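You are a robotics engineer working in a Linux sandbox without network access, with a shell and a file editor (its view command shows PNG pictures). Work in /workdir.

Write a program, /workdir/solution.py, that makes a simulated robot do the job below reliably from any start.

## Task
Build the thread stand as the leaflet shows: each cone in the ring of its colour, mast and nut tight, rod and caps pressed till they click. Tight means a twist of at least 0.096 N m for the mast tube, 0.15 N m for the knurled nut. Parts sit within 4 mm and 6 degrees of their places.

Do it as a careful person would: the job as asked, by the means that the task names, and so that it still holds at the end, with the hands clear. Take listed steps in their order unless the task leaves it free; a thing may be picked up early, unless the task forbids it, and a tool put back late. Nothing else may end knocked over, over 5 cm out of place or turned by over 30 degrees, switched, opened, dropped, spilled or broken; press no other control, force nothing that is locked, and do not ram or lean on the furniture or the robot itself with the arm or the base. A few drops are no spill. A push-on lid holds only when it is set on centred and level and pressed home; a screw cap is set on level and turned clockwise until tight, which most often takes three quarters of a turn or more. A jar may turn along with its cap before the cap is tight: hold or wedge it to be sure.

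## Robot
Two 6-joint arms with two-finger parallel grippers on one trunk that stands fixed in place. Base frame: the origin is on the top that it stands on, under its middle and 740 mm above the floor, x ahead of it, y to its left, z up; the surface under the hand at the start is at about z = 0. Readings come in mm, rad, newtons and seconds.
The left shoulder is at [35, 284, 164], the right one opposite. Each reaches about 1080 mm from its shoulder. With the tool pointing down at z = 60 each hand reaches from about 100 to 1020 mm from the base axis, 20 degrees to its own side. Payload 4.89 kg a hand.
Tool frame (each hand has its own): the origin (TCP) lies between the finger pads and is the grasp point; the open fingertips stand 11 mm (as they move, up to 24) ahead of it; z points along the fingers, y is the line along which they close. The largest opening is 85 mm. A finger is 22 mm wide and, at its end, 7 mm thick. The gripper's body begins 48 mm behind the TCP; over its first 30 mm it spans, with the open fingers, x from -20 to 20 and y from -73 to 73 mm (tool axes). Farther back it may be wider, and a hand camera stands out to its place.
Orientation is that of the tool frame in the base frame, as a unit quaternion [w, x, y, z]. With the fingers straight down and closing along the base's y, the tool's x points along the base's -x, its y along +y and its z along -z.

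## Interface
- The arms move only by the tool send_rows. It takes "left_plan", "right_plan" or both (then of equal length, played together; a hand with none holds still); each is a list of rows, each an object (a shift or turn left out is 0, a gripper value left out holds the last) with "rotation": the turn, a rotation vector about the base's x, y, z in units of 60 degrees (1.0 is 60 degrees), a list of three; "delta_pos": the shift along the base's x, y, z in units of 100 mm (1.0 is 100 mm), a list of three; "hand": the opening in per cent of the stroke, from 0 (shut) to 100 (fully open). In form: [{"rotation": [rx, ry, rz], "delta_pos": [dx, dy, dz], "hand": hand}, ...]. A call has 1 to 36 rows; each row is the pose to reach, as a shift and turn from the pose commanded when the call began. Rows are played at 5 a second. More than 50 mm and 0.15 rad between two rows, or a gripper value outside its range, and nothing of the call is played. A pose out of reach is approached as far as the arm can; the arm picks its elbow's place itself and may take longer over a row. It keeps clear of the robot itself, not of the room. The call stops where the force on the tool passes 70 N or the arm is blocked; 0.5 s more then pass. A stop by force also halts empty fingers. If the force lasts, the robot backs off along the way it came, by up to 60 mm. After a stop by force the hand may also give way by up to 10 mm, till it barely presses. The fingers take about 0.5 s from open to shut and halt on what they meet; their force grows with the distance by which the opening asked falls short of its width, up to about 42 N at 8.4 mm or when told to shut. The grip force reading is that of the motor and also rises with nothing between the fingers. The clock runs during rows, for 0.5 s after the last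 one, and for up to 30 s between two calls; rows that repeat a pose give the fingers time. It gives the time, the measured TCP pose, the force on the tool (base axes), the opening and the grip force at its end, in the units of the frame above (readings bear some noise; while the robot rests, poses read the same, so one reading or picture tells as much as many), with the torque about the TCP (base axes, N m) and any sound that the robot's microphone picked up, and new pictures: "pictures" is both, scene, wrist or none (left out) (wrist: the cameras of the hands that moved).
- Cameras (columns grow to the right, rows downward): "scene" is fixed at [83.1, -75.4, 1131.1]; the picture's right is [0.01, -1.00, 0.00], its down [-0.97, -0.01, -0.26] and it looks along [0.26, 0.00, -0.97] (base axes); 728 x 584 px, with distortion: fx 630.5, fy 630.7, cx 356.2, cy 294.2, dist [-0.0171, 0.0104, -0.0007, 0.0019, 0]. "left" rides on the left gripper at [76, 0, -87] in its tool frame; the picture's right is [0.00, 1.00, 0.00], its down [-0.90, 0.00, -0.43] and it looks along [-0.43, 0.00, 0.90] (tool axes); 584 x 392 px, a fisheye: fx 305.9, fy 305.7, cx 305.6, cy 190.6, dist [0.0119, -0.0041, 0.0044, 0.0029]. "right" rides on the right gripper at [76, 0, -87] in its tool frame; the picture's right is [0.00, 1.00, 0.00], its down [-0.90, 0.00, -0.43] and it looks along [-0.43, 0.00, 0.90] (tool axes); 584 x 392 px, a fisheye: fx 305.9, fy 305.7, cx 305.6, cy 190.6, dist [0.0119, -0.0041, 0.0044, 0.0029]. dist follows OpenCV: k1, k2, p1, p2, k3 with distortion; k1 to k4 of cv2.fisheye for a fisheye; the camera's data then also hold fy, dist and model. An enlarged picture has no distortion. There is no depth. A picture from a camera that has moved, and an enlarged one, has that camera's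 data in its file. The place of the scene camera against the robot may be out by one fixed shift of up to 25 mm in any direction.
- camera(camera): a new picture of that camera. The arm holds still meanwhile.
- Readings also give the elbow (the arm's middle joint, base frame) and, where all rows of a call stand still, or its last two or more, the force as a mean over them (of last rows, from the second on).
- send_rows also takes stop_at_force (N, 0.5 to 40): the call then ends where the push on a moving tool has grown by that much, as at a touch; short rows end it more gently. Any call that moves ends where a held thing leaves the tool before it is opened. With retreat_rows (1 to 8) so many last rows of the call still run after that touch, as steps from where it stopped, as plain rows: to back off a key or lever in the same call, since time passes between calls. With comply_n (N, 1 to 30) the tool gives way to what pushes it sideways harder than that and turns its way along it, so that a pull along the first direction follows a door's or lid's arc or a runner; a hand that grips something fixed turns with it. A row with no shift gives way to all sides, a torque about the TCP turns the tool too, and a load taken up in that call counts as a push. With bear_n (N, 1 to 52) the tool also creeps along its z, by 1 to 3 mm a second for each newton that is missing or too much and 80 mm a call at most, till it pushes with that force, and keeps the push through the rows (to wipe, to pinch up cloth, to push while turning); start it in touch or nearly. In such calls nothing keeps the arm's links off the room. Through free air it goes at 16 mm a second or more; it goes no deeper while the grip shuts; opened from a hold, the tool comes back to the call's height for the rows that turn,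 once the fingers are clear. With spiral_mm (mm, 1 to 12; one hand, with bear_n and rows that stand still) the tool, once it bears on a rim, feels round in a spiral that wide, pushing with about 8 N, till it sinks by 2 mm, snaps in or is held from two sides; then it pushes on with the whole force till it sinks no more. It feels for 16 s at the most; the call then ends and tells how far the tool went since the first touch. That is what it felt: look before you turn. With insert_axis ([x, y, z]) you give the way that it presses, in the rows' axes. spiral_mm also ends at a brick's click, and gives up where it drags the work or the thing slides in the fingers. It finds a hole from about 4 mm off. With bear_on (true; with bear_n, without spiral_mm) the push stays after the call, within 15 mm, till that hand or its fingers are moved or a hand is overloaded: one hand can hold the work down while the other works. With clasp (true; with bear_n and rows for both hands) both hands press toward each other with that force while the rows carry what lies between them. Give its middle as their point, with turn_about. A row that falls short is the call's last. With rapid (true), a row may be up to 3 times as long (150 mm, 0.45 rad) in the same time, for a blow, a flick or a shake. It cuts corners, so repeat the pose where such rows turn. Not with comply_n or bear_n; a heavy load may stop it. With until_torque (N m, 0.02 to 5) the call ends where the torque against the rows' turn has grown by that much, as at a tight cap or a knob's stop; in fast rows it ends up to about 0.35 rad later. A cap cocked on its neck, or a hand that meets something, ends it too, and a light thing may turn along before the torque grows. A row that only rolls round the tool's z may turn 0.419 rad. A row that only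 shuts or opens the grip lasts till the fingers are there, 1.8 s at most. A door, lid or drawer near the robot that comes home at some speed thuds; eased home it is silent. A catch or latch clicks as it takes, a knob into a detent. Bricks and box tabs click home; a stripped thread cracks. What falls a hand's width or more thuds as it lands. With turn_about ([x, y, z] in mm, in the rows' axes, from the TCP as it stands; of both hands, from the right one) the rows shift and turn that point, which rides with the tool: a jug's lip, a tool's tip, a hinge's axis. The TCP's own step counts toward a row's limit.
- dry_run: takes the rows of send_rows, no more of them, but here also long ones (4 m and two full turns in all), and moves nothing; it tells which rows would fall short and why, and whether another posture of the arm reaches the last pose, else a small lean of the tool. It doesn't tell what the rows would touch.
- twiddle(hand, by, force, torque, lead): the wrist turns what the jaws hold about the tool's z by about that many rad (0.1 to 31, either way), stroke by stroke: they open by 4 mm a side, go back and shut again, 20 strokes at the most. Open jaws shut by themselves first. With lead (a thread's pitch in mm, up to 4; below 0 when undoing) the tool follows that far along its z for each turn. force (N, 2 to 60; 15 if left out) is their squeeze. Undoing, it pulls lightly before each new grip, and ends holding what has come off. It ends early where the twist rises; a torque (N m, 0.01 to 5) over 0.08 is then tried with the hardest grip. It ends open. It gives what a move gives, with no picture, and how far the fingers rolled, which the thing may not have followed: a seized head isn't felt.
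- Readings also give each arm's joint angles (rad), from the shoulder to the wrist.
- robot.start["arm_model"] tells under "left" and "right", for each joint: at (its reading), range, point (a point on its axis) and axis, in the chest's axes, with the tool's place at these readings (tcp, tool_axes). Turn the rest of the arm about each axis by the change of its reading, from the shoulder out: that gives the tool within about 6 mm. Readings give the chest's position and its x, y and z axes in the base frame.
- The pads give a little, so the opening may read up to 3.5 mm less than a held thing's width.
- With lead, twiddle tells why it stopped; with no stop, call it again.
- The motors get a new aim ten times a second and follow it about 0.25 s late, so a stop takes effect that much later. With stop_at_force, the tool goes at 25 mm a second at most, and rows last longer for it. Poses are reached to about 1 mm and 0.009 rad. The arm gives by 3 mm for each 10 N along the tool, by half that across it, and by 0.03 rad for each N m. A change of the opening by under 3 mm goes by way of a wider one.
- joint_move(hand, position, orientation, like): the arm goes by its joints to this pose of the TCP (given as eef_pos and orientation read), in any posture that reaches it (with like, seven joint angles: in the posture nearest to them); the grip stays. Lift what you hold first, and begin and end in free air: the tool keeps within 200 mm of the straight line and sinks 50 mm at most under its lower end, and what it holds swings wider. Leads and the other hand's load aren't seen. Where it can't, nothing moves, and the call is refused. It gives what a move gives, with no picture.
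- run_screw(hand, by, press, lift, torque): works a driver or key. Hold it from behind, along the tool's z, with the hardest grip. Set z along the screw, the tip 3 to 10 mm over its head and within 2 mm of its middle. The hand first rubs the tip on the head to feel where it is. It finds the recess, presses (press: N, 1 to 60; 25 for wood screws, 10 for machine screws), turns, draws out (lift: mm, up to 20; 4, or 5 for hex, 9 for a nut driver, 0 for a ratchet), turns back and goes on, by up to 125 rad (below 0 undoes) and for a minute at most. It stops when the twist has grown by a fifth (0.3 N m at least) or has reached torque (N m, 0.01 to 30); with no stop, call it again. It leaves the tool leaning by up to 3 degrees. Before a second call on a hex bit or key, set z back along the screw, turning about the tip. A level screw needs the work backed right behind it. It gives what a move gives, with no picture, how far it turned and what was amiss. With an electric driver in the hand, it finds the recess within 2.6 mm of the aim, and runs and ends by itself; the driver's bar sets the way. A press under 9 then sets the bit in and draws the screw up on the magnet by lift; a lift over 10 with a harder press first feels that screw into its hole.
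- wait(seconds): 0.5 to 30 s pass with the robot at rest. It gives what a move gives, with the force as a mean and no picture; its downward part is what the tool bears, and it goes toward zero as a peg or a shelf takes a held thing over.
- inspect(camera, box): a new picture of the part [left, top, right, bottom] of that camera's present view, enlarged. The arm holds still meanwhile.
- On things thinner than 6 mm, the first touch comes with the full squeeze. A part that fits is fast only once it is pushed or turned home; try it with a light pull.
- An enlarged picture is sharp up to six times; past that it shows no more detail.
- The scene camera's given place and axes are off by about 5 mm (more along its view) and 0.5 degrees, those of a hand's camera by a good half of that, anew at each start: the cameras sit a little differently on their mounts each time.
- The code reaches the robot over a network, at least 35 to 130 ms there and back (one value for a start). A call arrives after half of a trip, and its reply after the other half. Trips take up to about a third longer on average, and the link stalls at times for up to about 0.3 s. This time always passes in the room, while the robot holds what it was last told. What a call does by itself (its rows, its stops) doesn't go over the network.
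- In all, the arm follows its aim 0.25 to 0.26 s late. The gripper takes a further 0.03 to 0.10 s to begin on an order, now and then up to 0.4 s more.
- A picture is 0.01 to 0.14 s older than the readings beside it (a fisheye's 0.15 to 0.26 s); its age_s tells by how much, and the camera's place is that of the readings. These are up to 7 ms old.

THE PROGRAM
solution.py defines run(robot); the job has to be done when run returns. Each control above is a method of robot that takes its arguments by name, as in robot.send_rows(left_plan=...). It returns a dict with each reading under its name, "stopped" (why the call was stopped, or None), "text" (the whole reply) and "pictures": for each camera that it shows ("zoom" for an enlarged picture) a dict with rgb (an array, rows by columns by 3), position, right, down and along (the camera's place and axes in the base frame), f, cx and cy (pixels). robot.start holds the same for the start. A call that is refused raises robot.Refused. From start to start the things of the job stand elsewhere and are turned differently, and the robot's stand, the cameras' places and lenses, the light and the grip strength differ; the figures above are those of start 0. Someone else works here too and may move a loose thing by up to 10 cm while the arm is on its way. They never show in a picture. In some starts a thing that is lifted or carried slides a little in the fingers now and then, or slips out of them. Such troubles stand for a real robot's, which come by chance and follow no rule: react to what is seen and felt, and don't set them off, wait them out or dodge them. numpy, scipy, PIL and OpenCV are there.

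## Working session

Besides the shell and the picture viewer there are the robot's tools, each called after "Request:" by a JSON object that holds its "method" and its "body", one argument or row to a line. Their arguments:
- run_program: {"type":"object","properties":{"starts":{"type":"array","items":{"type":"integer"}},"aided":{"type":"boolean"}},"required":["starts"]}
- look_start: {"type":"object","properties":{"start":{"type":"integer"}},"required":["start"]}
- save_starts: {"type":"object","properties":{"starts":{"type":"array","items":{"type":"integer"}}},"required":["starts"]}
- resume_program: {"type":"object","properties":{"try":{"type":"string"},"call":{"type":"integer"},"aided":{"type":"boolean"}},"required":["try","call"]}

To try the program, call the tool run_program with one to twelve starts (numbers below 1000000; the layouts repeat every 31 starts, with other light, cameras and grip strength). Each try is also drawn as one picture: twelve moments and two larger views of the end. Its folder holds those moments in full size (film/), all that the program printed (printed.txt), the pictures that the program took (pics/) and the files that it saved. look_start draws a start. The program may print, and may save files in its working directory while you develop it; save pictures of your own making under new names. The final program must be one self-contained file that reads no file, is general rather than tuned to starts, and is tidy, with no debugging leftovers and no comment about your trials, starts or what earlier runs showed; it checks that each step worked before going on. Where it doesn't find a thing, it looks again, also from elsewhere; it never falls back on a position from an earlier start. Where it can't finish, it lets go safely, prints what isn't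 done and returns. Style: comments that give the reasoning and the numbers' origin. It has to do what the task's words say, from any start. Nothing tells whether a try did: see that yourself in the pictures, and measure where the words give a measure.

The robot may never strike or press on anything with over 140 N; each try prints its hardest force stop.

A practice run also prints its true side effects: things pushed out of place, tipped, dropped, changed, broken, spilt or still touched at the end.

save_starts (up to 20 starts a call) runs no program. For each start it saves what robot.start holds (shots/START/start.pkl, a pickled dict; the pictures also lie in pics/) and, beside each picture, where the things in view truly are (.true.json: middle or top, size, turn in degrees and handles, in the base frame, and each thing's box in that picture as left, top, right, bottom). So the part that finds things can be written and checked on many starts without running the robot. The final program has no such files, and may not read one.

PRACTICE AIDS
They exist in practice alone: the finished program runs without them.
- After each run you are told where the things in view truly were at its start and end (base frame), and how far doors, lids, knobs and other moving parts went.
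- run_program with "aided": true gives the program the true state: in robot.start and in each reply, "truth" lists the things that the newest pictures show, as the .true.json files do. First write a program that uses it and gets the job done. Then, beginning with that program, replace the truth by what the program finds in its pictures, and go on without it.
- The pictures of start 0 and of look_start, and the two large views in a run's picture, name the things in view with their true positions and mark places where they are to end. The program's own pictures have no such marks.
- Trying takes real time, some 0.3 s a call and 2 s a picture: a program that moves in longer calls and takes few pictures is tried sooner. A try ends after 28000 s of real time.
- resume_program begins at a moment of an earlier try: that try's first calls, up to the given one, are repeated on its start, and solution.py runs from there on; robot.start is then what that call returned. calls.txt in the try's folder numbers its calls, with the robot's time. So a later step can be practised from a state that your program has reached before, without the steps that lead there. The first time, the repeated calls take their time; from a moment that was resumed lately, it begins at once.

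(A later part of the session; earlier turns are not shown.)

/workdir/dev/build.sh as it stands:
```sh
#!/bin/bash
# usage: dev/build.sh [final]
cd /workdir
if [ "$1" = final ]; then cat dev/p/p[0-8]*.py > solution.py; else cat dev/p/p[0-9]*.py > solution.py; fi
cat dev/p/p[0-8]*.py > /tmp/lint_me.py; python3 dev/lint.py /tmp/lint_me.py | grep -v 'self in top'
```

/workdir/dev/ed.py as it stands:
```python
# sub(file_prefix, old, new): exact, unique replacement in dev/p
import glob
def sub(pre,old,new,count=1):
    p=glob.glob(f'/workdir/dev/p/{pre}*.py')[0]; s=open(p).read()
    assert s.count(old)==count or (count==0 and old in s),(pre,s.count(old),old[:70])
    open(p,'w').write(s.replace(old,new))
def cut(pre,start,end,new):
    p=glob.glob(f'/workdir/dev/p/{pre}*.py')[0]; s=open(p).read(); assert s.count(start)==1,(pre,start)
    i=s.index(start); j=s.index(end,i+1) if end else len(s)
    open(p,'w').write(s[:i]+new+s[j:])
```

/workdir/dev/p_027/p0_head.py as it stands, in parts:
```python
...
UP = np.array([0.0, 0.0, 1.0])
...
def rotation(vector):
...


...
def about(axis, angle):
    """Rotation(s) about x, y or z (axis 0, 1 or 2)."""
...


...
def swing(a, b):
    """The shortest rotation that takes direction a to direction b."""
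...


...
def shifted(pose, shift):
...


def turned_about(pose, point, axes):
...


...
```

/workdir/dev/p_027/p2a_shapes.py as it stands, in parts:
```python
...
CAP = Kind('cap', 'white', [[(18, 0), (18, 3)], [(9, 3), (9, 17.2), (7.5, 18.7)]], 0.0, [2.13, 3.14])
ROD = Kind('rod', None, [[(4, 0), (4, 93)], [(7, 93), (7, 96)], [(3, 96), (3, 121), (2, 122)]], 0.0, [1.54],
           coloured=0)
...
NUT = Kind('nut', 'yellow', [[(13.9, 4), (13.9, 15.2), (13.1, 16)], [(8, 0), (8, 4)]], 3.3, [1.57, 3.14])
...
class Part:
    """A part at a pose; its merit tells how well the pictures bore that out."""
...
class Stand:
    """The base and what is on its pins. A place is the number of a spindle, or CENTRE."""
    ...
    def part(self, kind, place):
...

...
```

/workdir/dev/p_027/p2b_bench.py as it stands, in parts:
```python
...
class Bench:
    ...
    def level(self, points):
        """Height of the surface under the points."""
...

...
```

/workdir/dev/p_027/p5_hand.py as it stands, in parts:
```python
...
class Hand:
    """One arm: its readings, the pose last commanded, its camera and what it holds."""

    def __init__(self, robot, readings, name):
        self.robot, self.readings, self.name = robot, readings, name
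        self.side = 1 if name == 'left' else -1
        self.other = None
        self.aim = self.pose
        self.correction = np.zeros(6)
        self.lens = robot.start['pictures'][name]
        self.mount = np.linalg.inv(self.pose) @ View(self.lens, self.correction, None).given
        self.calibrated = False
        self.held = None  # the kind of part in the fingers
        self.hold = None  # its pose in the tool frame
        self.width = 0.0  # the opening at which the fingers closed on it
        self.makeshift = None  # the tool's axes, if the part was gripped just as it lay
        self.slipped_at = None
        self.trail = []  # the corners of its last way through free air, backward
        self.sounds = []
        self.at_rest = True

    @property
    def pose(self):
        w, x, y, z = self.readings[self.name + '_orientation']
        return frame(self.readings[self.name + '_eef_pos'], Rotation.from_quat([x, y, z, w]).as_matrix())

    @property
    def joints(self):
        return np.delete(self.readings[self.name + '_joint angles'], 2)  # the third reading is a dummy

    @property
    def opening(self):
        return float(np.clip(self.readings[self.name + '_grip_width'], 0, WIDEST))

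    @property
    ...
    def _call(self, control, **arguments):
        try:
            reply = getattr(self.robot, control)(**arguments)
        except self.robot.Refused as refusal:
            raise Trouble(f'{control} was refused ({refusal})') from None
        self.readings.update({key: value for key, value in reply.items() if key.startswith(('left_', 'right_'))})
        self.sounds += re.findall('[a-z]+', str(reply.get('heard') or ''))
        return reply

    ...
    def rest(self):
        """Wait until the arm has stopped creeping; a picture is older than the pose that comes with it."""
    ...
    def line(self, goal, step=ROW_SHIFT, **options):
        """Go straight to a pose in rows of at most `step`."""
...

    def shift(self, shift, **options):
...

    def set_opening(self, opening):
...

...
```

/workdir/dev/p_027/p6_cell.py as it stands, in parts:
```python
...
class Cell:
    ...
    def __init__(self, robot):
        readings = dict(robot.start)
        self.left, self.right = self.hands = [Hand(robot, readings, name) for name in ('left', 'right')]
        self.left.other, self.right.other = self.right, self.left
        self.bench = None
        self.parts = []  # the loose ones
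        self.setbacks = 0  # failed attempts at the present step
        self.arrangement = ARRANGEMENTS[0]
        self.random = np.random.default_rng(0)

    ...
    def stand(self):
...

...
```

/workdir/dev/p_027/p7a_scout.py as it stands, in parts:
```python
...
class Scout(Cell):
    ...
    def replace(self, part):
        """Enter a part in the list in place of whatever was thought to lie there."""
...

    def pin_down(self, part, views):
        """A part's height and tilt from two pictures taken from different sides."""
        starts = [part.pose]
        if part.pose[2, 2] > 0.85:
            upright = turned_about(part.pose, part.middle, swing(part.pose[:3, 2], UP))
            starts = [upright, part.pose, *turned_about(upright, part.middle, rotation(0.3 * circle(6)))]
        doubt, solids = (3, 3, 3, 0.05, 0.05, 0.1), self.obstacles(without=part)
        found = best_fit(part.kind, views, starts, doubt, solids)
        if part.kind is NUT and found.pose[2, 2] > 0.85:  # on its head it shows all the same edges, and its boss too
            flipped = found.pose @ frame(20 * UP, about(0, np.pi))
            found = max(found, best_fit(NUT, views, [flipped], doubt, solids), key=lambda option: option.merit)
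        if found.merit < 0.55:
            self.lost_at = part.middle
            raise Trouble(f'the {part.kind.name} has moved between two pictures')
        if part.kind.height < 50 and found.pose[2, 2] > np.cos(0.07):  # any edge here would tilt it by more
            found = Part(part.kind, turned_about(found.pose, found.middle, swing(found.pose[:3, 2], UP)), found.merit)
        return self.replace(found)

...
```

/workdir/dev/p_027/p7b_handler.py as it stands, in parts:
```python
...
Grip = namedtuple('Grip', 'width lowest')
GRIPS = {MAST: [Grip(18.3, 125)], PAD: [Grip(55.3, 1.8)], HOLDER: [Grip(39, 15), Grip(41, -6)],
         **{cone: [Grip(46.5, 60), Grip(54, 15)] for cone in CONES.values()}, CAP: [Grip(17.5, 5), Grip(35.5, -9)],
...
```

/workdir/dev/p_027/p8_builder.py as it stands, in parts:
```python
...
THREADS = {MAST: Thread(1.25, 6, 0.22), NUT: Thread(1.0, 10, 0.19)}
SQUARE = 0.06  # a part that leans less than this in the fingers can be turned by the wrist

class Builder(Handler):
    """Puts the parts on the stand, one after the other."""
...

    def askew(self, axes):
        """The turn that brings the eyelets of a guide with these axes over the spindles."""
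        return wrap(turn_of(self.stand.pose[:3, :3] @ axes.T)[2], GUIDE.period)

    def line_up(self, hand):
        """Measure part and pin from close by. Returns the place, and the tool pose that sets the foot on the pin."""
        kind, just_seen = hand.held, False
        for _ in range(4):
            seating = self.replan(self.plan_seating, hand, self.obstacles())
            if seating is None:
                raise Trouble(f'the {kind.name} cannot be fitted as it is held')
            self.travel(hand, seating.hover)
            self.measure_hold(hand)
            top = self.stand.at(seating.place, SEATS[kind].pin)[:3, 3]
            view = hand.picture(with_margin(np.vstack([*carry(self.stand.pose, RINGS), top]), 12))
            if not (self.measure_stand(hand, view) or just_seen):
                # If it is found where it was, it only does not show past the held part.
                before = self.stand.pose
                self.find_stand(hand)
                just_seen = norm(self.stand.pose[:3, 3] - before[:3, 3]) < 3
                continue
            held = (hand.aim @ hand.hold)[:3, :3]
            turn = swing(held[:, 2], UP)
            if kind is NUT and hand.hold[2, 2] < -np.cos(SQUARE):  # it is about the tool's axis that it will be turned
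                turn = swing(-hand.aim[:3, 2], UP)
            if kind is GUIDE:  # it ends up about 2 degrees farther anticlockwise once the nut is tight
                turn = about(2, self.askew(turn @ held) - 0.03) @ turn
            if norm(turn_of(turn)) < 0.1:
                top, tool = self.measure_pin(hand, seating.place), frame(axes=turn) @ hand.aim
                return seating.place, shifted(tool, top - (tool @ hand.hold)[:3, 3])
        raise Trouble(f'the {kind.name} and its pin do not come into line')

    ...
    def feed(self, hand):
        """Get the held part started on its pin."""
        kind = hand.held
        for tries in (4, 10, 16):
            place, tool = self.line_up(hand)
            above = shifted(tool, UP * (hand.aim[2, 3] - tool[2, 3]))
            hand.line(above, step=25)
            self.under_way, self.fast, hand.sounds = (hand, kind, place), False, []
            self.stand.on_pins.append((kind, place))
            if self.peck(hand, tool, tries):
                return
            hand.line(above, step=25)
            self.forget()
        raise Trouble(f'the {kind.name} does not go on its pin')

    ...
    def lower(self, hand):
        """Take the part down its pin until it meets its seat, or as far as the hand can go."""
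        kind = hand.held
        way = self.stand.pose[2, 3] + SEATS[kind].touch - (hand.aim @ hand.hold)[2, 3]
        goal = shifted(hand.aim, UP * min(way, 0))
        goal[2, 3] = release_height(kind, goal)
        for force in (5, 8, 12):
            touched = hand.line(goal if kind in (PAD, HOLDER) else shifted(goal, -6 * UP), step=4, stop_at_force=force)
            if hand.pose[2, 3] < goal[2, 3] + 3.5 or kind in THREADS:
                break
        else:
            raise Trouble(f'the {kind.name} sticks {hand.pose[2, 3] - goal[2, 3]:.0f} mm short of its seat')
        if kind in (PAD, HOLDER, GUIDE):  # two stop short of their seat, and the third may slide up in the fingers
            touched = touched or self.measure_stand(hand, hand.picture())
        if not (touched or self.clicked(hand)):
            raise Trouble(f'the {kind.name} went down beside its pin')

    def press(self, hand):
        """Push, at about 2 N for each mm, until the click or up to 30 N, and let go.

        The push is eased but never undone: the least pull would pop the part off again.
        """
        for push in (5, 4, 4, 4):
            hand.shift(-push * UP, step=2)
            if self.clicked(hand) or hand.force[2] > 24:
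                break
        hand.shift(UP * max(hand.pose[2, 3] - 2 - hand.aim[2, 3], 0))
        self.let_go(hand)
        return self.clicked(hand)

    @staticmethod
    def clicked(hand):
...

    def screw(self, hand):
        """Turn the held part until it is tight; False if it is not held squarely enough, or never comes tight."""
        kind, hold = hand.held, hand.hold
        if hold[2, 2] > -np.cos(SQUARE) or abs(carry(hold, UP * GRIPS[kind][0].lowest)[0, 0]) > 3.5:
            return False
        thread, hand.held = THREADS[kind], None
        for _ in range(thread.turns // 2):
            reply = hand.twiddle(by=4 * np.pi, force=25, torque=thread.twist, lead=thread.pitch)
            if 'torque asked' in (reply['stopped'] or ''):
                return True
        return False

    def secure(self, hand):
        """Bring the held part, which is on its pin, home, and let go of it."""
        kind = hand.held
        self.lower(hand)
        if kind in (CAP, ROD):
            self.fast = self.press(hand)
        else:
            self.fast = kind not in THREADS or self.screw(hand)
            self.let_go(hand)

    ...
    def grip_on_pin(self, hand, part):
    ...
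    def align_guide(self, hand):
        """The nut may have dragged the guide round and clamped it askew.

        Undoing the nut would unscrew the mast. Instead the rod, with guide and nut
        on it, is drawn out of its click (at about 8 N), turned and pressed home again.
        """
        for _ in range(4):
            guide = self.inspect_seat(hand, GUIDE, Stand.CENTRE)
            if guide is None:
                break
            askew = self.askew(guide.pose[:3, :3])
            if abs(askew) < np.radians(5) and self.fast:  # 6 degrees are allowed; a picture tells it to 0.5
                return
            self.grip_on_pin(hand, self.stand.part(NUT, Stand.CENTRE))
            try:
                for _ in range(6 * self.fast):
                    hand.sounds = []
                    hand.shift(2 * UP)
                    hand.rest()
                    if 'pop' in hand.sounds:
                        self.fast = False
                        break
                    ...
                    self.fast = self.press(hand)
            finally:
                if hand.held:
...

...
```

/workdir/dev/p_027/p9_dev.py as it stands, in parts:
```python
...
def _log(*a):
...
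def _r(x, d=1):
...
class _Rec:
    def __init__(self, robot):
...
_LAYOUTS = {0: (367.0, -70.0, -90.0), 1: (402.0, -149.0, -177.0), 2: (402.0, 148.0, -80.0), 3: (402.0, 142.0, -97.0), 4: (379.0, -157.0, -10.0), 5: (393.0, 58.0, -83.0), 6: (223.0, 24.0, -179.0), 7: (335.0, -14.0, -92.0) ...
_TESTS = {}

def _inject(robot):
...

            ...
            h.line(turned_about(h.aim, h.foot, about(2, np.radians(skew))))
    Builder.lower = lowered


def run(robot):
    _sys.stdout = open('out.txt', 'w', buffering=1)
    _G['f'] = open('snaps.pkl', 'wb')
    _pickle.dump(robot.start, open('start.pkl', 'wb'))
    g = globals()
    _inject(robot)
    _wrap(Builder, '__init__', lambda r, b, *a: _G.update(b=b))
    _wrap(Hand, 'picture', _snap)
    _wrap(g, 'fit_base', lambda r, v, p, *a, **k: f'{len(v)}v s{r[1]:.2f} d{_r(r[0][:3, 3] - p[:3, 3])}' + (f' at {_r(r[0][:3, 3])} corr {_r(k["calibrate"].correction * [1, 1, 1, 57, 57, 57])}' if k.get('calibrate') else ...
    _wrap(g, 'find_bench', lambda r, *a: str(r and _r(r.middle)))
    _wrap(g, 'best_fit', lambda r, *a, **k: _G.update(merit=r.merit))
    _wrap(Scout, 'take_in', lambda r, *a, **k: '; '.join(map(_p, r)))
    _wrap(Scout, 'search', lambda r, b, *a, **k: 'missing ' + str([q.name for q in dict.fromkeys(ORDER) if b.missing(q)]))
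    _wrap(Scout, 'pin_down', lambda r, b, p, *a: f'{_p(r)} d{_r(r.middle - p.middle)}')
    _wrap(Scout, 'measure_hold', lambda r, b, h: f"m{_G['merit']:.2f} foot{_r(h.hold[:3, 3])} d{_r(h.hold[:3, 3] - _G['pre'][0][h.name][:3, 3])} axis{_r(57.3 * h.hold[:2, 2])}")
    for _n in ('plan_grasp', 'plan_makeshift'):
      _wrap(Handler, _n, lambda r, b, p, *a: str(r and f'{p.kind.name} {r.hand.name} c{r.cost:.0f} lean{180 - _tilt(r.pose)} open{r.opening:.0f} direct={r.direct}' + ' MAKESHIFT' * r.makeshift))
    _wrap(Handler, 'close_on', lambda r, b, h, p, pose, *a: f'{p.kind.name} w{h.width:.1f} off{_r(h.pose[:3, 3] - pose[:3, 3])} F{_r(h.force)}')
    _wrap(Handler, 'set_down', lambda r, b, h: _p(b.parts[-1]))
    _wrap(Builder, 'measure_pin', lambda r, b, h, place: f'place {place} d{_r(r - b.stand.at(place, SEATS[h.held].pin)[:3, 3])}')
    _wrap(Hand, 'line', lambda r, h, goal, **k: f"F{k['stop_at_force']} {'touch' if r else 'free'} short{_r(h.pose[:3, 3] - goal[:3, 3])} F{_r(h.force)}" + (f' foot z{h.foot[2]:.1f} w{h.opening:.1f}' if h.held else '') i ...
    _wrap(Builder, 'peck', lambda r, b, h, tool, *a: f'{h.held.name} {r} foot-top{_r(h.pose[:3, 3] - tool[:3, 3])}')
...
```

```bash
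cd /workdir; cat > /tmp/e.py <<'E'
import sys; sys.path.insert(0,'dev')
from ed import *
sub('p5',"""    def __init__(self, robot, readings, name):
        self.robot, self.readings, self.name = robot, readings, name
""","""    def __init__(self, robot, name, readings, sounds):
        self.robot, self.name = robot, name
        self.readings, self.sounds = readings, sounds  # both shared with the other hand
""")
sub('p5',"""        self.sounds = []
""","")
sub('p5',"""re.findall('[a-z]+', str(reply.get('heard') or ''))""","""re.findall('snap|click|pop', str(reply.get('heard')))""")
sub('p6',"""        readings = dict(robot.start)
        self.left, self.right = self.hands = [Hand(robot, readings, name) for name in ('left', 'right')]
""","""        readings, self.sounds = dict(robot.start), []
        self.left, self.right = self.hands = [Hand(robot, name, readings, self.sounds) for name in ('left', 'right')]
""")
sub('p8',"""    def askew(self, axes):""","""    @property
    def clicked(self):
        \"\"\"Whether the latest cap or rod was heard to click, and not to pop out again.\"\"\"
        return bool(self.sounds) and self.sounds[-1] != 'pop'

    def askew(self, axes):""")
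sub('p8',"""            self.under_way, self.fast, hand.sounds = (hand, kind, place), False, []
""","""            self.under_way, self.fast = (hand, kind, place), False
            if kind in PRESSED:
                self.sounds.clear()
""")
sub('p8',"""        if not (touched or self.clicked(hand)):""","""        if not (touched or kind in PRESSED and self.clicked):""")
sub('p8',"""            if self.clicked(hand) or hand""","""            if self.clicked or hand""")
cut('p8',"""        return self.clicked(hand)

    @staticmethod""","""    def screw(""","""        return self.clicked

""")
sub('p8',"""        if kind in (CAP, ROD):
            self.fast = self.press(hand)""","""        if kind in PRESSED:
            self.fast = self.press(hand)""")
sub('p8',"""SQUARE = 0.06""","""PRESSED = (CAP, ROD)
SQUARE = 0.06""")
cut('p8',"""            if abs(askew) < np.radians(5) and self.fast""","""            finally:""","""            if abs(askew) < np.radians(5) and self.clicked:  # 6 degrees are allowed; a picture tells it to 0.5
                return
            self.grip_on_pin(hand, self.stand.part(NUT, Stand.CENTRE))
            try:
                for _ in range(6):
                    if self.clicked:
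                        hand.shift(2 * UP)
                        hand.rest()
                if not self.clicked:
                    hand.line(turned_about(hand.aim, hand.foot, about(2, askew)))
                    self.press(hand)
""")
sub('p8',"""# it ends up about 2 degrees farther anticlockwise once the nut is tight
                turn = about(2, self.askew(turn @ held) - 0.03)""","""# it ends up about a degree farther anticlockwise once the nut is tight
                turn = about(2, self.askew(turn @ held) - 0.02)""")
sub('p7b',"Grip(55.3, 1.8)","Grip(55.3, 3)")
sub('p7a',"""            found = Part(part.kind, turned_about(found.pose, found.middle, swing(found.pose[:3, 2], UP)), found.merit)
""","""            pose = turned_about(found.pose, found.middle, swing(found.pose[:3, 2], UP))
            sunk = self.bench.level(pose[None, :3, 3])[0] - pose[2, 3]
            found = Part(part.kind, shifted(pose, UP * np.clip(sunk, 0, 3)), found.merit)
""")
E
python3 /tmp/e.py
python3 - <<'E'
p='/workdir/dev/p/p9_dev.py'
s=open(p).read()
s=s.replace("_TESTS = {}","_TESTS = {12: [-11], 13: [10], 14: [20], 15: ['probe'], 16: ['probe'], 17: ['probe'], 19: [-8]}")
s=s.replace("""    Builder.lower = lowered
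""","""    Builder.lower = lowered
    screw = Builder.screw

    def screwed(b, h):
        kind = h.held
        ok = screw(b, h)
        if ok and 'probe' in tests:
            def read():
                r = h._call('wait', seconds=1.5)
                return r[h.name + '_moment'][2], h.joints[5], _r(h.force)
            free = read()
            h.set_opening(0)
            start, base = h.aim, read()
            _log('PROBE', kind.name, 'free', free, 'gripped', base)
            for k in range(1, 14):
                h.line(turned_about(start, start[:3, 3], rotation(start[:3, 2] * 0.012 * k)))
                now = read()
                _log('PROBE cmd', round(0.012 * k, 3), 'roll', round(now[1] - base[1], 3), 'M', round(now[0] - free[0], 3), now[2])
                if abs(now[0] - free[0]) > 0.22:
                    break
            h.set_opening(h.width + 12)
        return ok
    Builder.screw = screwed
""")
open(p,'w').write(s)
E
dev/build.sh; grep -n 'Hand(' dev/*.py | head; grep -n "'click'\|HEARD click" -r runs/02*/out.txt | head -3
```

```text
long lines: []
```

Request:
{"method": "run_program", "body": {
  "starts": [136,137,138,139,140,141,142,143,146,148,151,152],
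  "aided": true
}}

```text
start 136: the program ran to its end; ended at 1930 s after 1168 calls; force stops 0; side effects: none; picture: runs/028_start136/film.png
truly, at the start (base frame, mm): thread stand base middle [356.0, 47.0, 71.0], turned 169.0 degrees; felt pad middle [263.0, 425.0, 14.0], turned -134.0 degrees; cone holder middle [370.0, -98.0, 23.0], turned -2.0 degrees; thread cone middle [422.0, 403.0, 58.0], turned -4.0 degrees; felt pad middle [291.0, 213.0, 14.0], turned -139.0 degrees; cone holder middle [649.0, -370.0, 19.0], turned 81.0 degrees; felt pad middle [215.0, 332.0, 12.0], turned -10.0 degrees; cone holder middle [375.0, -305.0, 27.0], turned 106.0 degrees; thread cone middle [150.0, 237.0, 50.0], turned 75.0 degrees; felt pad middle [569.0, 470.0, 6.0], turned 65.0 degrees; cone holder middle [345.0, -404.0, 27.0], turned 128.0 degrees; thread cone middle [557.0, 378.0, 50.0], turned 175.0 degrees; thread guide middle [360.0, -197.0, 16.0], turned -90.0 degrees; spool cap middle [168.0, 19.0, 9.0], turned 1.0 degrees; spool cap middle [229.0, -391.0, 17.0], turned -1.0 degrees; spool cap middle [128.0, -114.0, 9.0], turned 145.0 degrees
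truly, at the end (base frame, mm): thread stand base middle [356.0, 47.0, 71.0], turned 169.0 degrees; felt pad middle [413.0, 84.0, 22.0], turned -169.0 degrees; cone holder middle [300.0, 10.0, 47.0], turned 4.0 degrees; thread cone middle [395.0, -9.0, 78.0], turned 58.0 degrees; felt pad middle [318.0, 104.0, 22.0], turned -151.0 degrees; cone holder middle [318.0, 104.0, 47.0], turned 139.0 degrees; thread cone middle [301.0, 11.0, 78.0], turned 66.0 degrees; felt pad middle [299.0, 9.0, 22.0], turned -82.0 degrees; cone holder middle [394.0, -10.0, 47.0], turned 109.0 degrees; thread cone middle [412.0, 85.0, 78.0], turned 78.0 degrees; felt pad middle [393.0, -10.0, 22.0], turned 1.0 degrees; thread cone middle [318.0, 105.0, 78.0], turned 136.0 degrees; thread guide middle [356.0, 46.0, 245.0], turned -101.0 degrees; spool cap middle [300.0, 9.0, 138.0], turned 19.0 degrees; spool cap middle [319.0, 103.0, 138.0], turned 40.0 degrees; spool cap middle [394.0, -10.0, 138.0], turned 134.0 degrees

start 137: the program ran to its end; ended at 483 s after 224 calls; force stops 0; side effects: none; picture: runs/028_start137/film.png
truly, at the start (base frame, mm): thread stand base middle [401.0, 42.0, 71.0], turned -84.0 degrees; felt pad middle [373.0, 338.0, 14.0], turned -167.0 degrees; cone holder middle [345.0, -343.0, 27.0], turned 141.0 degrees; thread cone middle [494.0, 517.0, 50.0], turned -122.0 degrees; felt pad middle [601.0, 343.0, 6.0], turned -45.0 degrees; cone holder middle [300.0, -232.0, 27.0], turned -8.0 degrees; thread cone middle [484.0, 199.0, 58.0], turned 146.0 degrees; felt pad middle [187.0, 253.0, 6.0], turned -97.0 degrees; cone holder middle [174.0, -178.0, 19.0], turned -146.0 degrees; thread cone middle [283.0, 484.0, 55.0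], turned 92.0 degrees; felt pad middle [192.0, 469.0, 6.0], turned 43.0 degrees; cone holder middle [276.0, -352.0, 27.0], turned -11.0 degrees; thread cone middle [112.0, 108.0, 50.0], turned 24.0 degrees; thread guide middle [447.0, -188.0, 16.0], turned 90.0 degrees; spool cap middle [165.0, -26.0, 9.0], turned -123.0 degrees; spool cap middle [369.0, -417.0, 14.0], turned -81.0 degrees
truly, at the end (base frame, mm): thread stand base middle [401.0, 42.0, 71.0], turned -84.0 degrees; felt pad middle [373.0, 338.0, 14.0], turned -167.0 degrees; cone holder middle [345.0, -343.0, 27.0], turned 141.0 degrees; thread cone middle [494.0, 517.0, 50.0], turned -122.0 degrees; felt pad middle [601.0, 343.0, 6.0], turned -45.0 degrees; cone holder middle [300.0, -232.0, 27.0], turned -8.0 degrees; thread cone middle [484.0, 199.0, 58.0], turned 146.0 degrees; felt pad middle [187.0, 253.0, 6.0], turned -97.0 degrees; cone holder middle [174.0, -178.0, 19.0], turned -146.0 degrees; thread cone middle [283.0, 484.0, 55.0], turned 92.0 degrees; felt pad middle [192.0, 469.0, 6.0], turned 43.0 degrees; cone holder middle [276.0, -352.0, 27.0], turned -11.0 degrees; thread cone middle [112.0, 108.0, 50.0], turned 24.0 degrees; thread guide middle [447.0, -188.0, 16.0], turned 90.0 degrees; spool cap middle [165.0, -26.0, 9.0], turned -123.0 degrees; spool cap middle [369.0, -417.0, 14.0], turned -81.0 degrees

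start 138: the program ran to its end; ended at 1462 s after 965 calls; force stops 0; side effects: none; picture: runs/028_start138/film.png
truly, at the start (base frame, mm): thread stand base middle [374.0, 118.0, 71.0], turned -93.0 degrees; felt pad middle [367.0, 300.0, 14.0], turned -128.0 degrees; cone holder middle [229.0, 192.0, 19.0], turned 118.0 degrees; thread cone middle [349.0, 392.0, 58.0], turned -14.0 degrees; felt pad middle [208.0, 434.0, 11.0], turned -31.0 degrees; cone holder middle [609.0, -177.0, 19.0], turned -162.0 degrees; thread cone middle [618.0, 515.0, 50.0], turned -30.0 degrees; felt pad middle [174.0, 564.0, 6.0], turned -60.0 degrees; cone holder middle [334.0, -379.0, 19.0], turned 74.0 degrees; thread cone middle [384.0, 555.0, 58.0], turned -2.0 degrees; felt pad middle [265.0, 263.0, 12.0], turned 4.0 degrees; cone holder middle [235.0, -189.0, 27.0], turned 170.0 degrees; thread cone middle [539.0, 443.0, 54.0], turned 95.0 degrees; thread guide middle [447.0, -88.0, 16.0], turned 90.0 degrees; spool cap middle [134.0, -276.0, 9.0], turned -71.0 degrees; spool cap middle [98.0, -181.0, 9.0], turned 68.0 degrees
truly, at the end (base frame, mm): thread stand base middle [374.0, 118.0, 71.0], turned -93.0 degrees; felt pad middle [328.0, 169.0, 22.0], turned -152.0 degrees; cone holder middle [329.0, 169.0, 47.0], turned 118.0 degrees; thread cone middle [425.0, 165.0, 78.0], turned -49.0 degrees; felt pad middle [424.0, 164.0, 22.0], turned -70.0 degrees; thread cone middle [418.0, 69.0, 78.0], turned -104.0 degrees; felt pad middle [419.0, 68.0, 22.0], turned 177.0 degrees; cone holder middle [425.0, 164.0, 47.0], turned 132.0 degrees; thread cone middle [329.0, 170.0, 78.0], turned -67.0 degrees; felt pad middle [323.0, 73.0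, 22.0], turned -20.0 degrees; cone holder middle [323.0, 73.0, 47.0], turned -169.0 degrees; thread cone middle [323.0, 74.0, 78.0], turned 14.0 degrees; thread guide middle [374.0, 119.0, 245.0], turned 87.0 degrees; spool cap middle [328.0, 169.0, 138.0], turned -90.0 degrees; spool cap middle [419.0, 68.0, 138.0], turned 59.0 degrees; spool cap middle [424.0, 164.0, 138.0], turned -58.0 degrees

start 139: the program ran to its end; ended at 2045 s after 1270 calls; force stops 0; side effects: none; picture: runs/028_start139/film.png
truly, at the start (base frame, mm): thread stand base middle [341.0, 121.0, 71.0], turned -91.0 degrees; felt pad middle [435.0, 273.0, 14.0], turned -77.0 degrees; cone holder middle [220.0, -342.0, 19.0], turned -130.0 degrees; thread cone middle [667.0, 414.0, 50.0], turned 141.0 degrees; felt pad middle [476.0, 642.0, 6.0], turned 121.0 degrees; cone holder middle [528.0, -340.0, 19.0], turned 9.0 degrees; thread cone middle [274.0, 633.0, 50.0], turned -131.0 degrees; felt pad middle [95.0, 202.0, 6.0], turned 42.0 degrees; cone holder middle [565.0, -150.0, 19.0], turned 19.0 degrees; thread cone middle [199.0, 430.0, 54.0], turned -68.0 degrees; felt pad middle [193.0, 226.0, 6.0], turned 87.0 degrees; cone holder middle [614.0, -272.0, 19.0], turned 175.0 degrees; thread cone middle [480.0, 379.0, 58.0], turned 26.0 degrees; thread guide middle [447.0, -88.0, 16.0], turned 90.0 degrees; spool cap middle [281.0, -5.0, 15.0], turned -176.0 degrees; spool cap middle [123.0, -265.0, 9.0], turned 61.0 degrees
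truly, at the end (base frame, mm): thread stand base middle [341.0, 121.0, 71.0], turned -91.0 degrees; felt pad middle [294.0, 170.0, 22.0], turned -92.0 degrees; thread cone middle [389.0, 169.0, 78.0], turned 104.0 degrees; felt pad middle [388.0, 72.0, 22.0], turned 1.0 degrees; cone holder middle [293.0, 169.0, 47.0], turned 29.0 degrees; thread cone middle [388.0, 73.0, 78.0], turned 129.0 degrees; felt pad middle [291.0, 74.0, 22.0], turned 25.0 degrees; cone holder middle [292.0, 73.0, 47.0], turned -3.0 degrees; thread cone middle [294.0, 170.0, 78.0], turned -122.0 degrees; felt pad middle [390.0, 170.0, 22.0], turned 90.0 degrees; cone holder middle [388.0, 73.0, 47.0], turned -151.0 degrees; thread cone middle [294.0, 74.0, 78.0], turned 8.0 degrees; thread guide middle [340.0, 122.0, 245.0], turned 88.0 degrees; spool cap middle [292.0, 74.0, 138.0], turned -162.0 degrees; spool cap middle [293.0, 170.0, 138.0], turned 22.0 degrees; spool cap middle [389.0, 169.0, 138.0], turned -43.0 degrees

start 140: the program ran to its end; ended at 1867 s after 1018 calls; force stops 0; side effects: none; picture: runs/028_start140/film.png
truly, at the start (base frame, mm): thread stand base middle [400.0, 123.0, 71.0], turned -101.0 degrees; felt pad middle [222.0, 414.0, 14.0], turned -107.0 degrees; cone holder middle [253.0, -23.0, 27.0], turned 99.0 degrees; thread cone middle [310.0, 444.0, 58.0], turned -159.0 degrees; felt pad middle [607.0, 426.0, 6.0], turned 115.0 degrees; cone holder middle [277.0, -129.0, 27.0], turned 126.0 degrees; thread cone middle [176.0, 497.0, 50.0], turned 74.0 degrees; felt pad middle [380.0, 568.0, 13.0], turned 83.0 degrees; cone holder middle [147.0, 44.0, 19.0], turned -48.0 degrees; thread cone middle [565.0, 593.0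, 50.0], turned -162.0 degrees; felt pad middle [319.0, 279.0, 14.0], turned -16.0 degrees; cone holder middle [684.0, -162.0, 19.0], turned -108.0 degrees; thread cone middle [442.0, 286.0, 58.0], turned -10.0 degrees; thread guide middle [447.0, -88.0, 16.0], turned 90.0 degrees; spool cap middle [349.0, -402.0, 9.0], turned -17.0 degrees; spool cap middle [163.0, -332.0, 9.0], turned 134.0 degrees
truly, at the end (base frame, mm): thread stand base middle [399.0, 122.0, 71.0], turned -101.0 degrees; felt pad middle [437.0, 66.0, 22.0], turned 175.0 degrees; cone holder middle [343.0, 84.0, 47.0], turned 124.0 degrees; thread cone middle [455.0, 158.0, 78.0], turned 128.0 degrees; felt pad middle [455.0, 159.0, 22.0], turned 91.0 degrees; cone holder middle [437.0, 65.0, 47.0], turned 107.0 degrees; thread cone middle [437.0, 64.0, 78.0], turned -21.0 degrees; felt pad middle [343.0, 84.0, 22.0], turned 4.0 degrees; cone holder middle [456.0, 159.0, 47.0], turned -55.0 degrees; thread cone middle [361.0, 179.0, 78.0], turned 143.0 degrees; felt pad middle [361.0, 178.0, 22.0], turned -27.0 degrees; cone holder middle [361.0, 178.0, 47.0], turned -59.0 degrees; thread cone middle [342.0, 85.0, 78.0], turned -49.0 degrees; thread guide middle [399.0, 122.0, 245.0], turned 79.0 degrees; spool cap middle [361.0, 178.0, 138.0], turned 58.0 degrees; spool cap middle [456.0, 160.0, 138.0], turned 77.0 degrees

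start 141: the program ran to its end; ended at 1928 s after 1258 calls; force stops 0; side effects: none; picture: runs/028_start141/film.png
truly, at the start (base frame, mm): thread stand base middle [383.0, 131.0, 71.0], turned -145.0 degrees; felt pad middle [334.0, 410.0, 14.0], turned -122.0 degrees; cone holder middle [347.0, -49.0, 27.0], turned 90.0 degrees; thread cone middle [418.0, 511.0, 58.0], turned -178.0 degrees; felt pad middle [332.0, 501.0, 14.0], turned 52.0 degrees; cone holder middle [361.0, -276.0, 27.0], turned 74.0 degrees; thread cone middle [567.0, 404.0, 50.0], turned -47.0 degrees; felt pad middle [240.0, 549.0, 14.0], turned 131.0 degrees; cone holder middle [133.0, -289.0, 19.0], turned 51.0 degrees; thread cone middle [157.0, 269.0, 50.0], turned 170.0 degrees; felt pad middle [240.0, 437.0, 14.0], turned 63.0 degrees; cone holder middle [564.0, -167.0, 19.0], turned 51.0 degrees; thread cone middle [581.0, 592.0, 50.0], turned -180.0 degrees; thread guide middle [447.0, -88.0, 16.0], turned 90.0 degrees; spool cap middle [246.0, -209.0, 17.0], turned -144.0 degrees; spool cap middle [106.0, 30.0, 9.0], turned 123.0 degrees
truly, at the end (base frame, mm): thread stand base middle [383.0, 131.0, 71.0], turned -144.0 degrees; felt pad middle [316.0, 142.0, 22.0], turned -167.0 degrees; cone holder middle [372.0, 64.0, 47.0], turned 95.0 degrees; thread cone middle [451.0, 120.0, 78.0], turned 145.0 degrees; felt pad middle [395.0, 198.0, 22.0], turned 0.0 degrees; cone holder middle [395.0, 197.0, 47.0], turned 125.0 degrees; thread cone middle [372.0, 64.0, 78.0], turned -86.0 degrees; felt pad middle [373.0, 64.0, 22.0], turned 39.0 degrees; cone holder middle [316.0, 142.0, 47.0], turned 61.0 degrees; thread cone middle [395.0,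 198.0, 78.0], turned 148.0 degrees; felt pad middle [450.0, 119.0, 22.0], turned 7.0 degrees; cone holder middle [450.0, 120.0, 47.0], turned 66.0 degrees; thread cone middle [317.0, 142.0, 78.0], turned 150.0 degrees; thread guide middle [384.0, 131.0, 245.0], turned 125.0 degrees; spool cap middle [450.0, 120.0, 138.0], turned -124.0 degrees; spool cap middle [372.0, 64.0, 138.0], turned 148.0 degrees

start 142: the program ran to its end; ended at 1710 s after 1063 calls; force stops 0; side effects: none; picture: runs/028_start142/film.png
truly, at the start (base frame, mm): thread stand base middle [376.0, 46.0, 71.0], turned -95.0 degrees; felt pad middle [443.0, 524.0, 6.0], turned -19.0 degrees; cone holder middle [156.0, -243.0, 19.0], turned 84.0 degrees; thread cone middle [574.0, 395.0, 23.0], turned 82.0 degrees; felt pad middle [313.0, 234.0, 14.0], turned 157.0 degrees; cone holder middle [134.0, -41.0, 19.0], turned 145.0 degrees; thread cone middle [421.0, 248.0, 58.0], turned 171.0 degrees; felt pad middle [369.0, 378.0, 14.0], turned 53.0 degrees; cone holder middle [213.0, -328.0, 25.0], turned -59.0 degrees; thread cone middle [168.0, 322.0, 50.0], turned -170.0 degrees; felt pad middle [272.0, 526.0, 6.0], turned 121.0 degrees; cone holder middle [346.0, -332.0, 27.0], turned 136.0 degrees; thread cone middle [213.0, 94.0, 50.0], turned -21.0 degrees; thread guide middle [426.0, -171.0, 16.0], turned -102.0 degrees; spool cap middle [312.0, -118.0, 17.0], turned -59.0 degrees; spool cap middle [263.0, -190.0, 17.0], turned -82.0 degrees
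truly, at the end (base frame, mm): thread stand base middle [375.0, 46.0, 71.0], turned -94.0 degrees; felt pad middle [325.0, 1.0, 22.0], turned -115.0 degrees; cone holder middle [332.0, 97.0, 47.0], turned 86.0 degrees; thread cone middle [427.0, 89.0, 78.0], turned -81.0 degrees; felt pad middle [332.0, 97.0, 22.0], turned 145.0 degrees; cone holder middle [419.0, -6.0, 47.0], turned 116.0 degrees; thread cone middle [418.0, -6.0, 78.0], turned 146.0 degrees; felt pad middle [426.0, 90.0, 22.0], turned 31.0 degrees; thread cone middle [330.0, 97.0, 78.0], turned 144.0 degrees; felt pad middle [419.0, -6.0, 22.0], turned 22.0 degrees; thread cone middle [324.0, 3.0, 78.0], turned -64.0 degrees; thread guide middle [375.0, 45.0, 245.0], turned -93.0 degrees; spool cap middle [324.0, 2.0, 138.0], turned -51.0 degrees; spool cap middle [420.0, -6.0, 138.0], turned -76.0 degrees; spool cap middle [427.0, 90.0, 138.0], turned 51.0 degrees; spool cap middle [331.0, 97.0, 138.0], turned -108.0 degrees

start 143: the program ran to its end; ended at 1435 s after 972 calls; force stops 0; side effects: none; picture: runs/028_start143/film.png
truly, at the start (base frame, mm): thread stand base middle [267.0, -67.0, 71.0], turned -161.0 degrees; felt pad middle [485.0, 321.0, 14.0], turned -154.0 degrees; cone holder middle [343.0, -301.0, 27.0], turned -101.0 degrees; thread cone middle [430.0, 464.0, 50.0], turned -164.0 degrees; felt pad middle [347.0, 123.0, 14.0], turned 30.0 degrees; cone holder middle [279.0, -491.0, 27.0], turned 178.0 degrees; thread cone middle [493.0, 219.0, 58.0], turned -35.0 degrees; felt pad middle [140.0, 160.0, 6.0], turned -167.0 degrees; cone holder middle [278.0, -395.0, 27.0], turned -28.0 degrees; thread cone middle [346.0, 450.0, 50.0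], turned 87.0 degrees; felt pad middle [215.0, 274.0, 12.0], turned -128.0 degrees; cone holder middle [336.0, -607.0, 19.0], turned -144.0 degrees; thread cone middle [465.0, 122.0, 58.0], turned 90.0 degrees; thread guide middle [447.0, -288.0, 16.0], turned 90.0 degrees; spool cap middle [491.0, -83.0, 9.0], turned -86.0 degrees; spool cap middle [201.0, -358.0, 9.0], turned 156.0 degrees
truly, at the end (base frame, mm): thread stand base middle [267.0, -67.0, 71.0], turned -161.0 degrees; felt pad middle [206.0, -38.0, 22.0], turned -178.0 degrees; thread cone middle [328.0, -96.0, 78.0], turned 116.0 degrees; felt pad middle [297.0, -6.0, 22.0], turned 19.0 degrees; cone holder middle [296.0, -6.0, 47.0], turned -101.0 degrees; thread cone middle [238.0, -129.0, 78.0], turned -26.0 degrees; felt pad middle [328.0, -97.0, 22.0], turned -177.0 degrees; cone holder middle [328.0, -96.0, 47.0], turned 19.0 degrees; thread cone middle [296.0, -5.0, 78.0], turned 11.0 degrees; felt pad middle [238.0, -129.0, 22.0], turned -157.0 degrees; thread cone middle [205.0, -38.0, 78.0], turned 104.0 degrees; thread guide middle [267.0, -67.0, 245.0], turned 113.0 degrees; spool cap middle [296.0, -6.0, 138.0], turned -99.0 degrees; spool cap middle [238.0, -129.0, 138.0], turned -158.0 degrees; spool cap middle [328.0, -97.0, 138.0], turned -68.0 degrees; spool cap middle [206.0, -38.0, 138.0], turned -165.0 degrees

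start 146: the program ran to its end; ended at 1555 s after 996 calls; force stops 0; side effects: none; picture: runs/028_start146/film.png
truly, at the start (base frame, mm): thread stand base middle [380.0, -145.0, 71.0], turned -94.0 degrees; felt pad middle [348.0, 141.0, 14.0], turned 113.0 degrees; cone holder middle [523.0, -483.0, 25.0], turned 89.0 degrees; thread cone middle [477.0, 331.0, 50.0], turned 37.0 degrees; felt pad middle [258.0, 350.0, 6.0], turned -95.0 degrees; cone holder middle [372.0, -690.0, 19.0], turned 63.0 degrees; thread cone middle [612.0, 120.0, 50.0], turned -120.0 degrees; felt pad middle [384.0, 321.0, 6.0], turned -131.0 degrees; cone holder middle [418.0, -533.0, 27.0], turned 167.0 degrees; thread cone middle [340.0, 31.0, 58.0], turned 61.0 degrees; felt pad middle [173.0, 222.0, 6.0], turned 65.0 degrees; cone holder middle [107.0, -546.0, 19.0], turned 148.0 degrees; thread cone middle [200.0, -124.0, 50.0], turned 22.0 degrees; thread guide middle [393.0, -353.0, 16.0], turned 89.0 degrees; spool cap middle [191.0, -346.0, 9.0], turned -78.0 degrees; spool cap middle [149.0, -251.0, 9.0], turned 77.0 degrees
truly, at the end (base frame, mm): thread stand base middle [380.0, -145.0, 71.0], turned -94.0 degrees; felt pad middle [430.0, -100.0, 22.0], turned 92.0 degrees; thread cone middle [431.0, -99.0, 78.0], turned -49.0 degrees; felt pad middle [424.0, -197.0, 22.0], turned -144.0 degrees; thread cone middle [426.0, -197.0, 78.0], turned -109.0 degrees; felt pad middle [336.0, -94.0, 22.0], turned -180.0 degrees; thread cone middle [336.0, -95.0, 78.0], turned 48.0 degrees; felt pad middle [329.0, -189.0, 22.0], turned 81.0 degrees; thread cone middle [328.0, -190.0, 78.0], turned 2.0 degrees; thread guide middle [380.0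, -146.0, 245.0], turned 87.0 degrees; spool cap middle [335.0, -94.0, 138.0], turned -37.0 degrees; spool cap middle [329.0, -190.0, 138.0], turned 37.0 degrees; spool cap middle [424.0, -196.0, 138.0], turned 104.0 degrees; spool cap middle [431.0, -101.0, 138.0], turned -122.0 degrees; mast tube middle [380.0, -145.0, 91.0], turned 157.0 degrees; mast rod middle [380.0, -145.0, 202.0], turned 150.0 degrees

start 148: the program ran to its end; ended at 1555 s after 1022 calls; force stops 0; side effects: none; picture: runs/028_start148/film.png
truly, at the start (base frame, mm): thread stand base middle [347.0, -63.0, 71.0], turned -89.0 degrees; felt pad middle [80.0, 136.0, 6.0], turned 1.0 degrees; cone holder middle [395.0, -275.0, 27.0], turned 20.0 degrees; thread cone middle [485.0, 226.0, 58.0], turned -134.0 degrees; felt pad middle [178.0, -6.0, 6.0], turned 107.0 degrees; cone holder middle [191.0, -88.0, 19.0], turned 107.0 degrees; thread cone middle [598.0, 286.0, 50.0], turned 59.0 degrees; felt pad middle [181.0, 125.0, 6.0], turned 101.0 degrees; cone holder middle [299.0, -401.0, 27.0], turned 138.0 degrees; thread cone middle [339.0, 434.0, 50.0], turned -5.0 degrees; felt pad middle [456.0, 383.0, 11.0], turned -18.0 degrees; cone holder middle [86.0, -535.0, 19.0], turned -118.0 degrees; thread cone middle [424.0, 108.0, 58.0], turned -60.0 degrees; thread guide middle [234.0, -253.0, 16.0], turned 36.0 degrees; spool cap middle [419.0, -391.0, 17.0], turned -80.0 degrees; spool cap middle [380.0, -599.0, 9.0], turned -133.0 degrees
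truly, at the end (base frame, mm): thread stand base middle [346.0, -63.0, 71.0], turned -88.0 degrees; felt pad middle [393.0, -14.0, 22.0], turned 64.0 degrees; cone holder middle [395.0, -109.0, 47.0], turned 32.0 degrees; thread cone middle [393.0, -14.0, 78.0], turned -171.0 degrees; felt pad middle [395.0, -110.0, 22.0], turned 104.0 degrees; cone holder middle [299.0, -113.0, 47.0], turned 93.0 degrees; thread cone middle [395.0, -110.0, 78.0], turned 17.0 degrees; felt pad middle [298.0, -16.0, 22.0], turned 99.0 degrees; cone holder middle [393.0, -14.0, 47.0], turned -163.0 degrees; thread cone middle [297.0, -17.0, 78.0], turned -71.0 degrees; felt pad middle [300.0, -113.0, 22.0], turned -86.0 degrees; thread cone middle [300.0, -113.0, 78.0], turned -118.0 degrees; thread guide middle [346.0, -63.0, 245.0], turned 93.0 degrees; spool cap middle [396.0, -110.0, 138.0], turned -36.0 degrees; spool cap middle [393.0, -14.0, 138.0], turned -39.0 degrees; spool cap middle [297.0, -17.0, 138.0], turned 47.0 degrees

start 151: the program ran to its end; ended at 1715 s after 1093 calls; force stops 0; side effects: none; picture: runs/028_start151/film.png
truly, at the start (base frame, mm): thread stand base middle [333.0, -177.0, 71.0], turned 171.0 degrees; felt pad middle [140.0, 178.0, 6.0], turned 87.0 degrees; cone holder middle [229.0, -20.0, 27.0], turned 18.0 degrees; thread cone middle [669.0, 122.0, 50.0], turned -175.0 degrees; felt pad middle [160.0, -187.0, 6.0], turned 155.0 degrees; cone holder middle [138.0, -530.0, 19.0], turned 106.0 degrees; thread cone middle [454.0, 27.0, 58.0], turned -7.0 degrees; felt pad middle [229.0, 327.0, 6.0], turned -176.0 degrees; cone holder middle [659.0, -501.0, 19.0], turned 81.0 degrees; thread cone middle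 [334.0, 331.0, 23.0], turned 178.0 degrees; felt pad middle [285.0, 112.0, 14.0], turned 110.0 degrees; cone holder middle [562.0, -464.0, 19.0], turned -121.0 degrees; thread cone middle [190.0, 92.0, 54.0], turned 133.0 degrees; thread guide middle [447.0, -388.0, 16.0], turned 90.0 degrees; spool cap middle [488.0, -167.0, 9.0], turned 158.0 degrees; spool cap middle [177.0, -392.0, 9.0], turned 155.0 degrees
truly, at the end (base frame, mm): thread stand base middle [333.0, -177.0, 71.0], turned 171.0 degrees; felt pad middle [372.0, -232.0, 22.0], turned 81.0 degrees; cone holder middle [292.0, -123.0, 47.0], turned -9.0 degrees; thread cone middle [372.0, -232.0, 78.0], turned 169.0 degrees; felt pad middle [292.0, -122.0, 22.0], turned 175.0 degrees; cone holder middle [388.0, -137.0, 47.0], turned -145.0 degrees; thread cone middle [278.0, -217.0, 78.0], turned -22.0 degrees; felt pad middle [278.0, -217.0, 22.0], turned 12.0 degrees; thread cone middle [388.0, -136.0, 78.0], turned 1.0 degrees; felt pad middle [388.0, -136.0, 22.0], turned 120.0 degrees; thread cone middle [292.0, -123.0, 78.0], turned -6.0 degrees; thread guide middle [333.0, -177.0, 245.0], turned 82.0 degrees; spool cap middle [373.0, -232.0, 138.0], turned 147.0 degrees; spool cap middle [293.0, -122.0, 138.0], turned -144.0 degrees; spool cap middle [387.0, -137.0, 138.0], turned 87.0 degrees; spool cap middle [278.0, -217.0, 138.0], turned 91.0 degrees

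start 152: the program ran to its end; ended at 1627 s after 1042 calls; force stops 0; side effects: none; picture: runs/028_start152/film.png
truly, at the start (base frame, mm): thread stand base middle [268.0, 190.0, 71.0], turned -90.0 degrees; felt pad middle [356.0, 698.0, 6.0], turned -25.0 degrees; cone holder middle [422.0, 150.0, 19.0], turned 52.0 degrees; thread cone middle [299.0, 446.0, 58.0], turned 155.0 degrees; felt pad middle [355.0, 363.0, 14.0], turned 21.0 degrees; cone holder middle [203.0, -177.0, 27.0], turned -1.0 degrees; thread cone middle [188.0, 538.0, 58.0], turned -124.0 degrees; felt pad middle [204.0, 443.0, 14.0], turned -2.0 degrees; cone holder middle [365.0, -116.0, 27.0], turned -90.0 degrees; thread cone middle [233.0, 638.0, 54.0], turned -110.0 degrees; felt pad middle [113.0, 247.0, 6.0], turned 3.0 degrees; cone holder middle [450.0, -285.0, 19.0], turned -87.0 degrees; thread cone middle [425.0, 277.0, 50.0], turned 19.0 degrees; thread guide middle [383.0, -7.0, 16.0], turned 92.0 degrees; spool cap middle [93.0, -134.0, 9.0], turned 103.0 degrees; spool cap middle [274.0, -287.0, 9.0], turned -158.0 degrees
truly, at the end (base frame, mm): thread stand base middle [268.0, 190.0, 71.0], turned -90.0 degrees; felt pad middle [315.0, 238.0, 22.0], turned -98.0 degrees; cone holder middle [316.0, 142.0, 47.0], turned 30.0 degrees; thread cone middle [315.0, 238.0, 78.0], turned 144.0 degrees; felt pad middle [219.0, 238.0, 22.0], turned -9.0 degrees; cone holder middle [316.0, 239.0, 47.0], turned 30.0 degrees; thread cone middle [317.0, 143.0, 78.0], turned 118.0 degrees; felt pad middle [316.0, 142.0, 22.0], turned -43.0 degrees; cone holder middle [220.0, 142.0, 47.0], turned -60.0 degrees; thread cone middle [220.0, 238.0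, 78.0], turned 160.0 degrees; felt pad middle [221.0, 141.0, 22.0], turned -9.0 degrees; cone holder middle [220.0, 238.0, 47.0], turned -119.0 degrees; thread cone middle [219.0, 142.0, 78.0], turned -11.0 degrees; thread guide middle [383.0, -7.0, 16.0], turned 92.0 degrees; spool cap middle [220.0, 142.0, 138.0], turned 102.0 degrees; spool cap middle [220.0, 238.0, 138.0], turned -151.0 degrees
```

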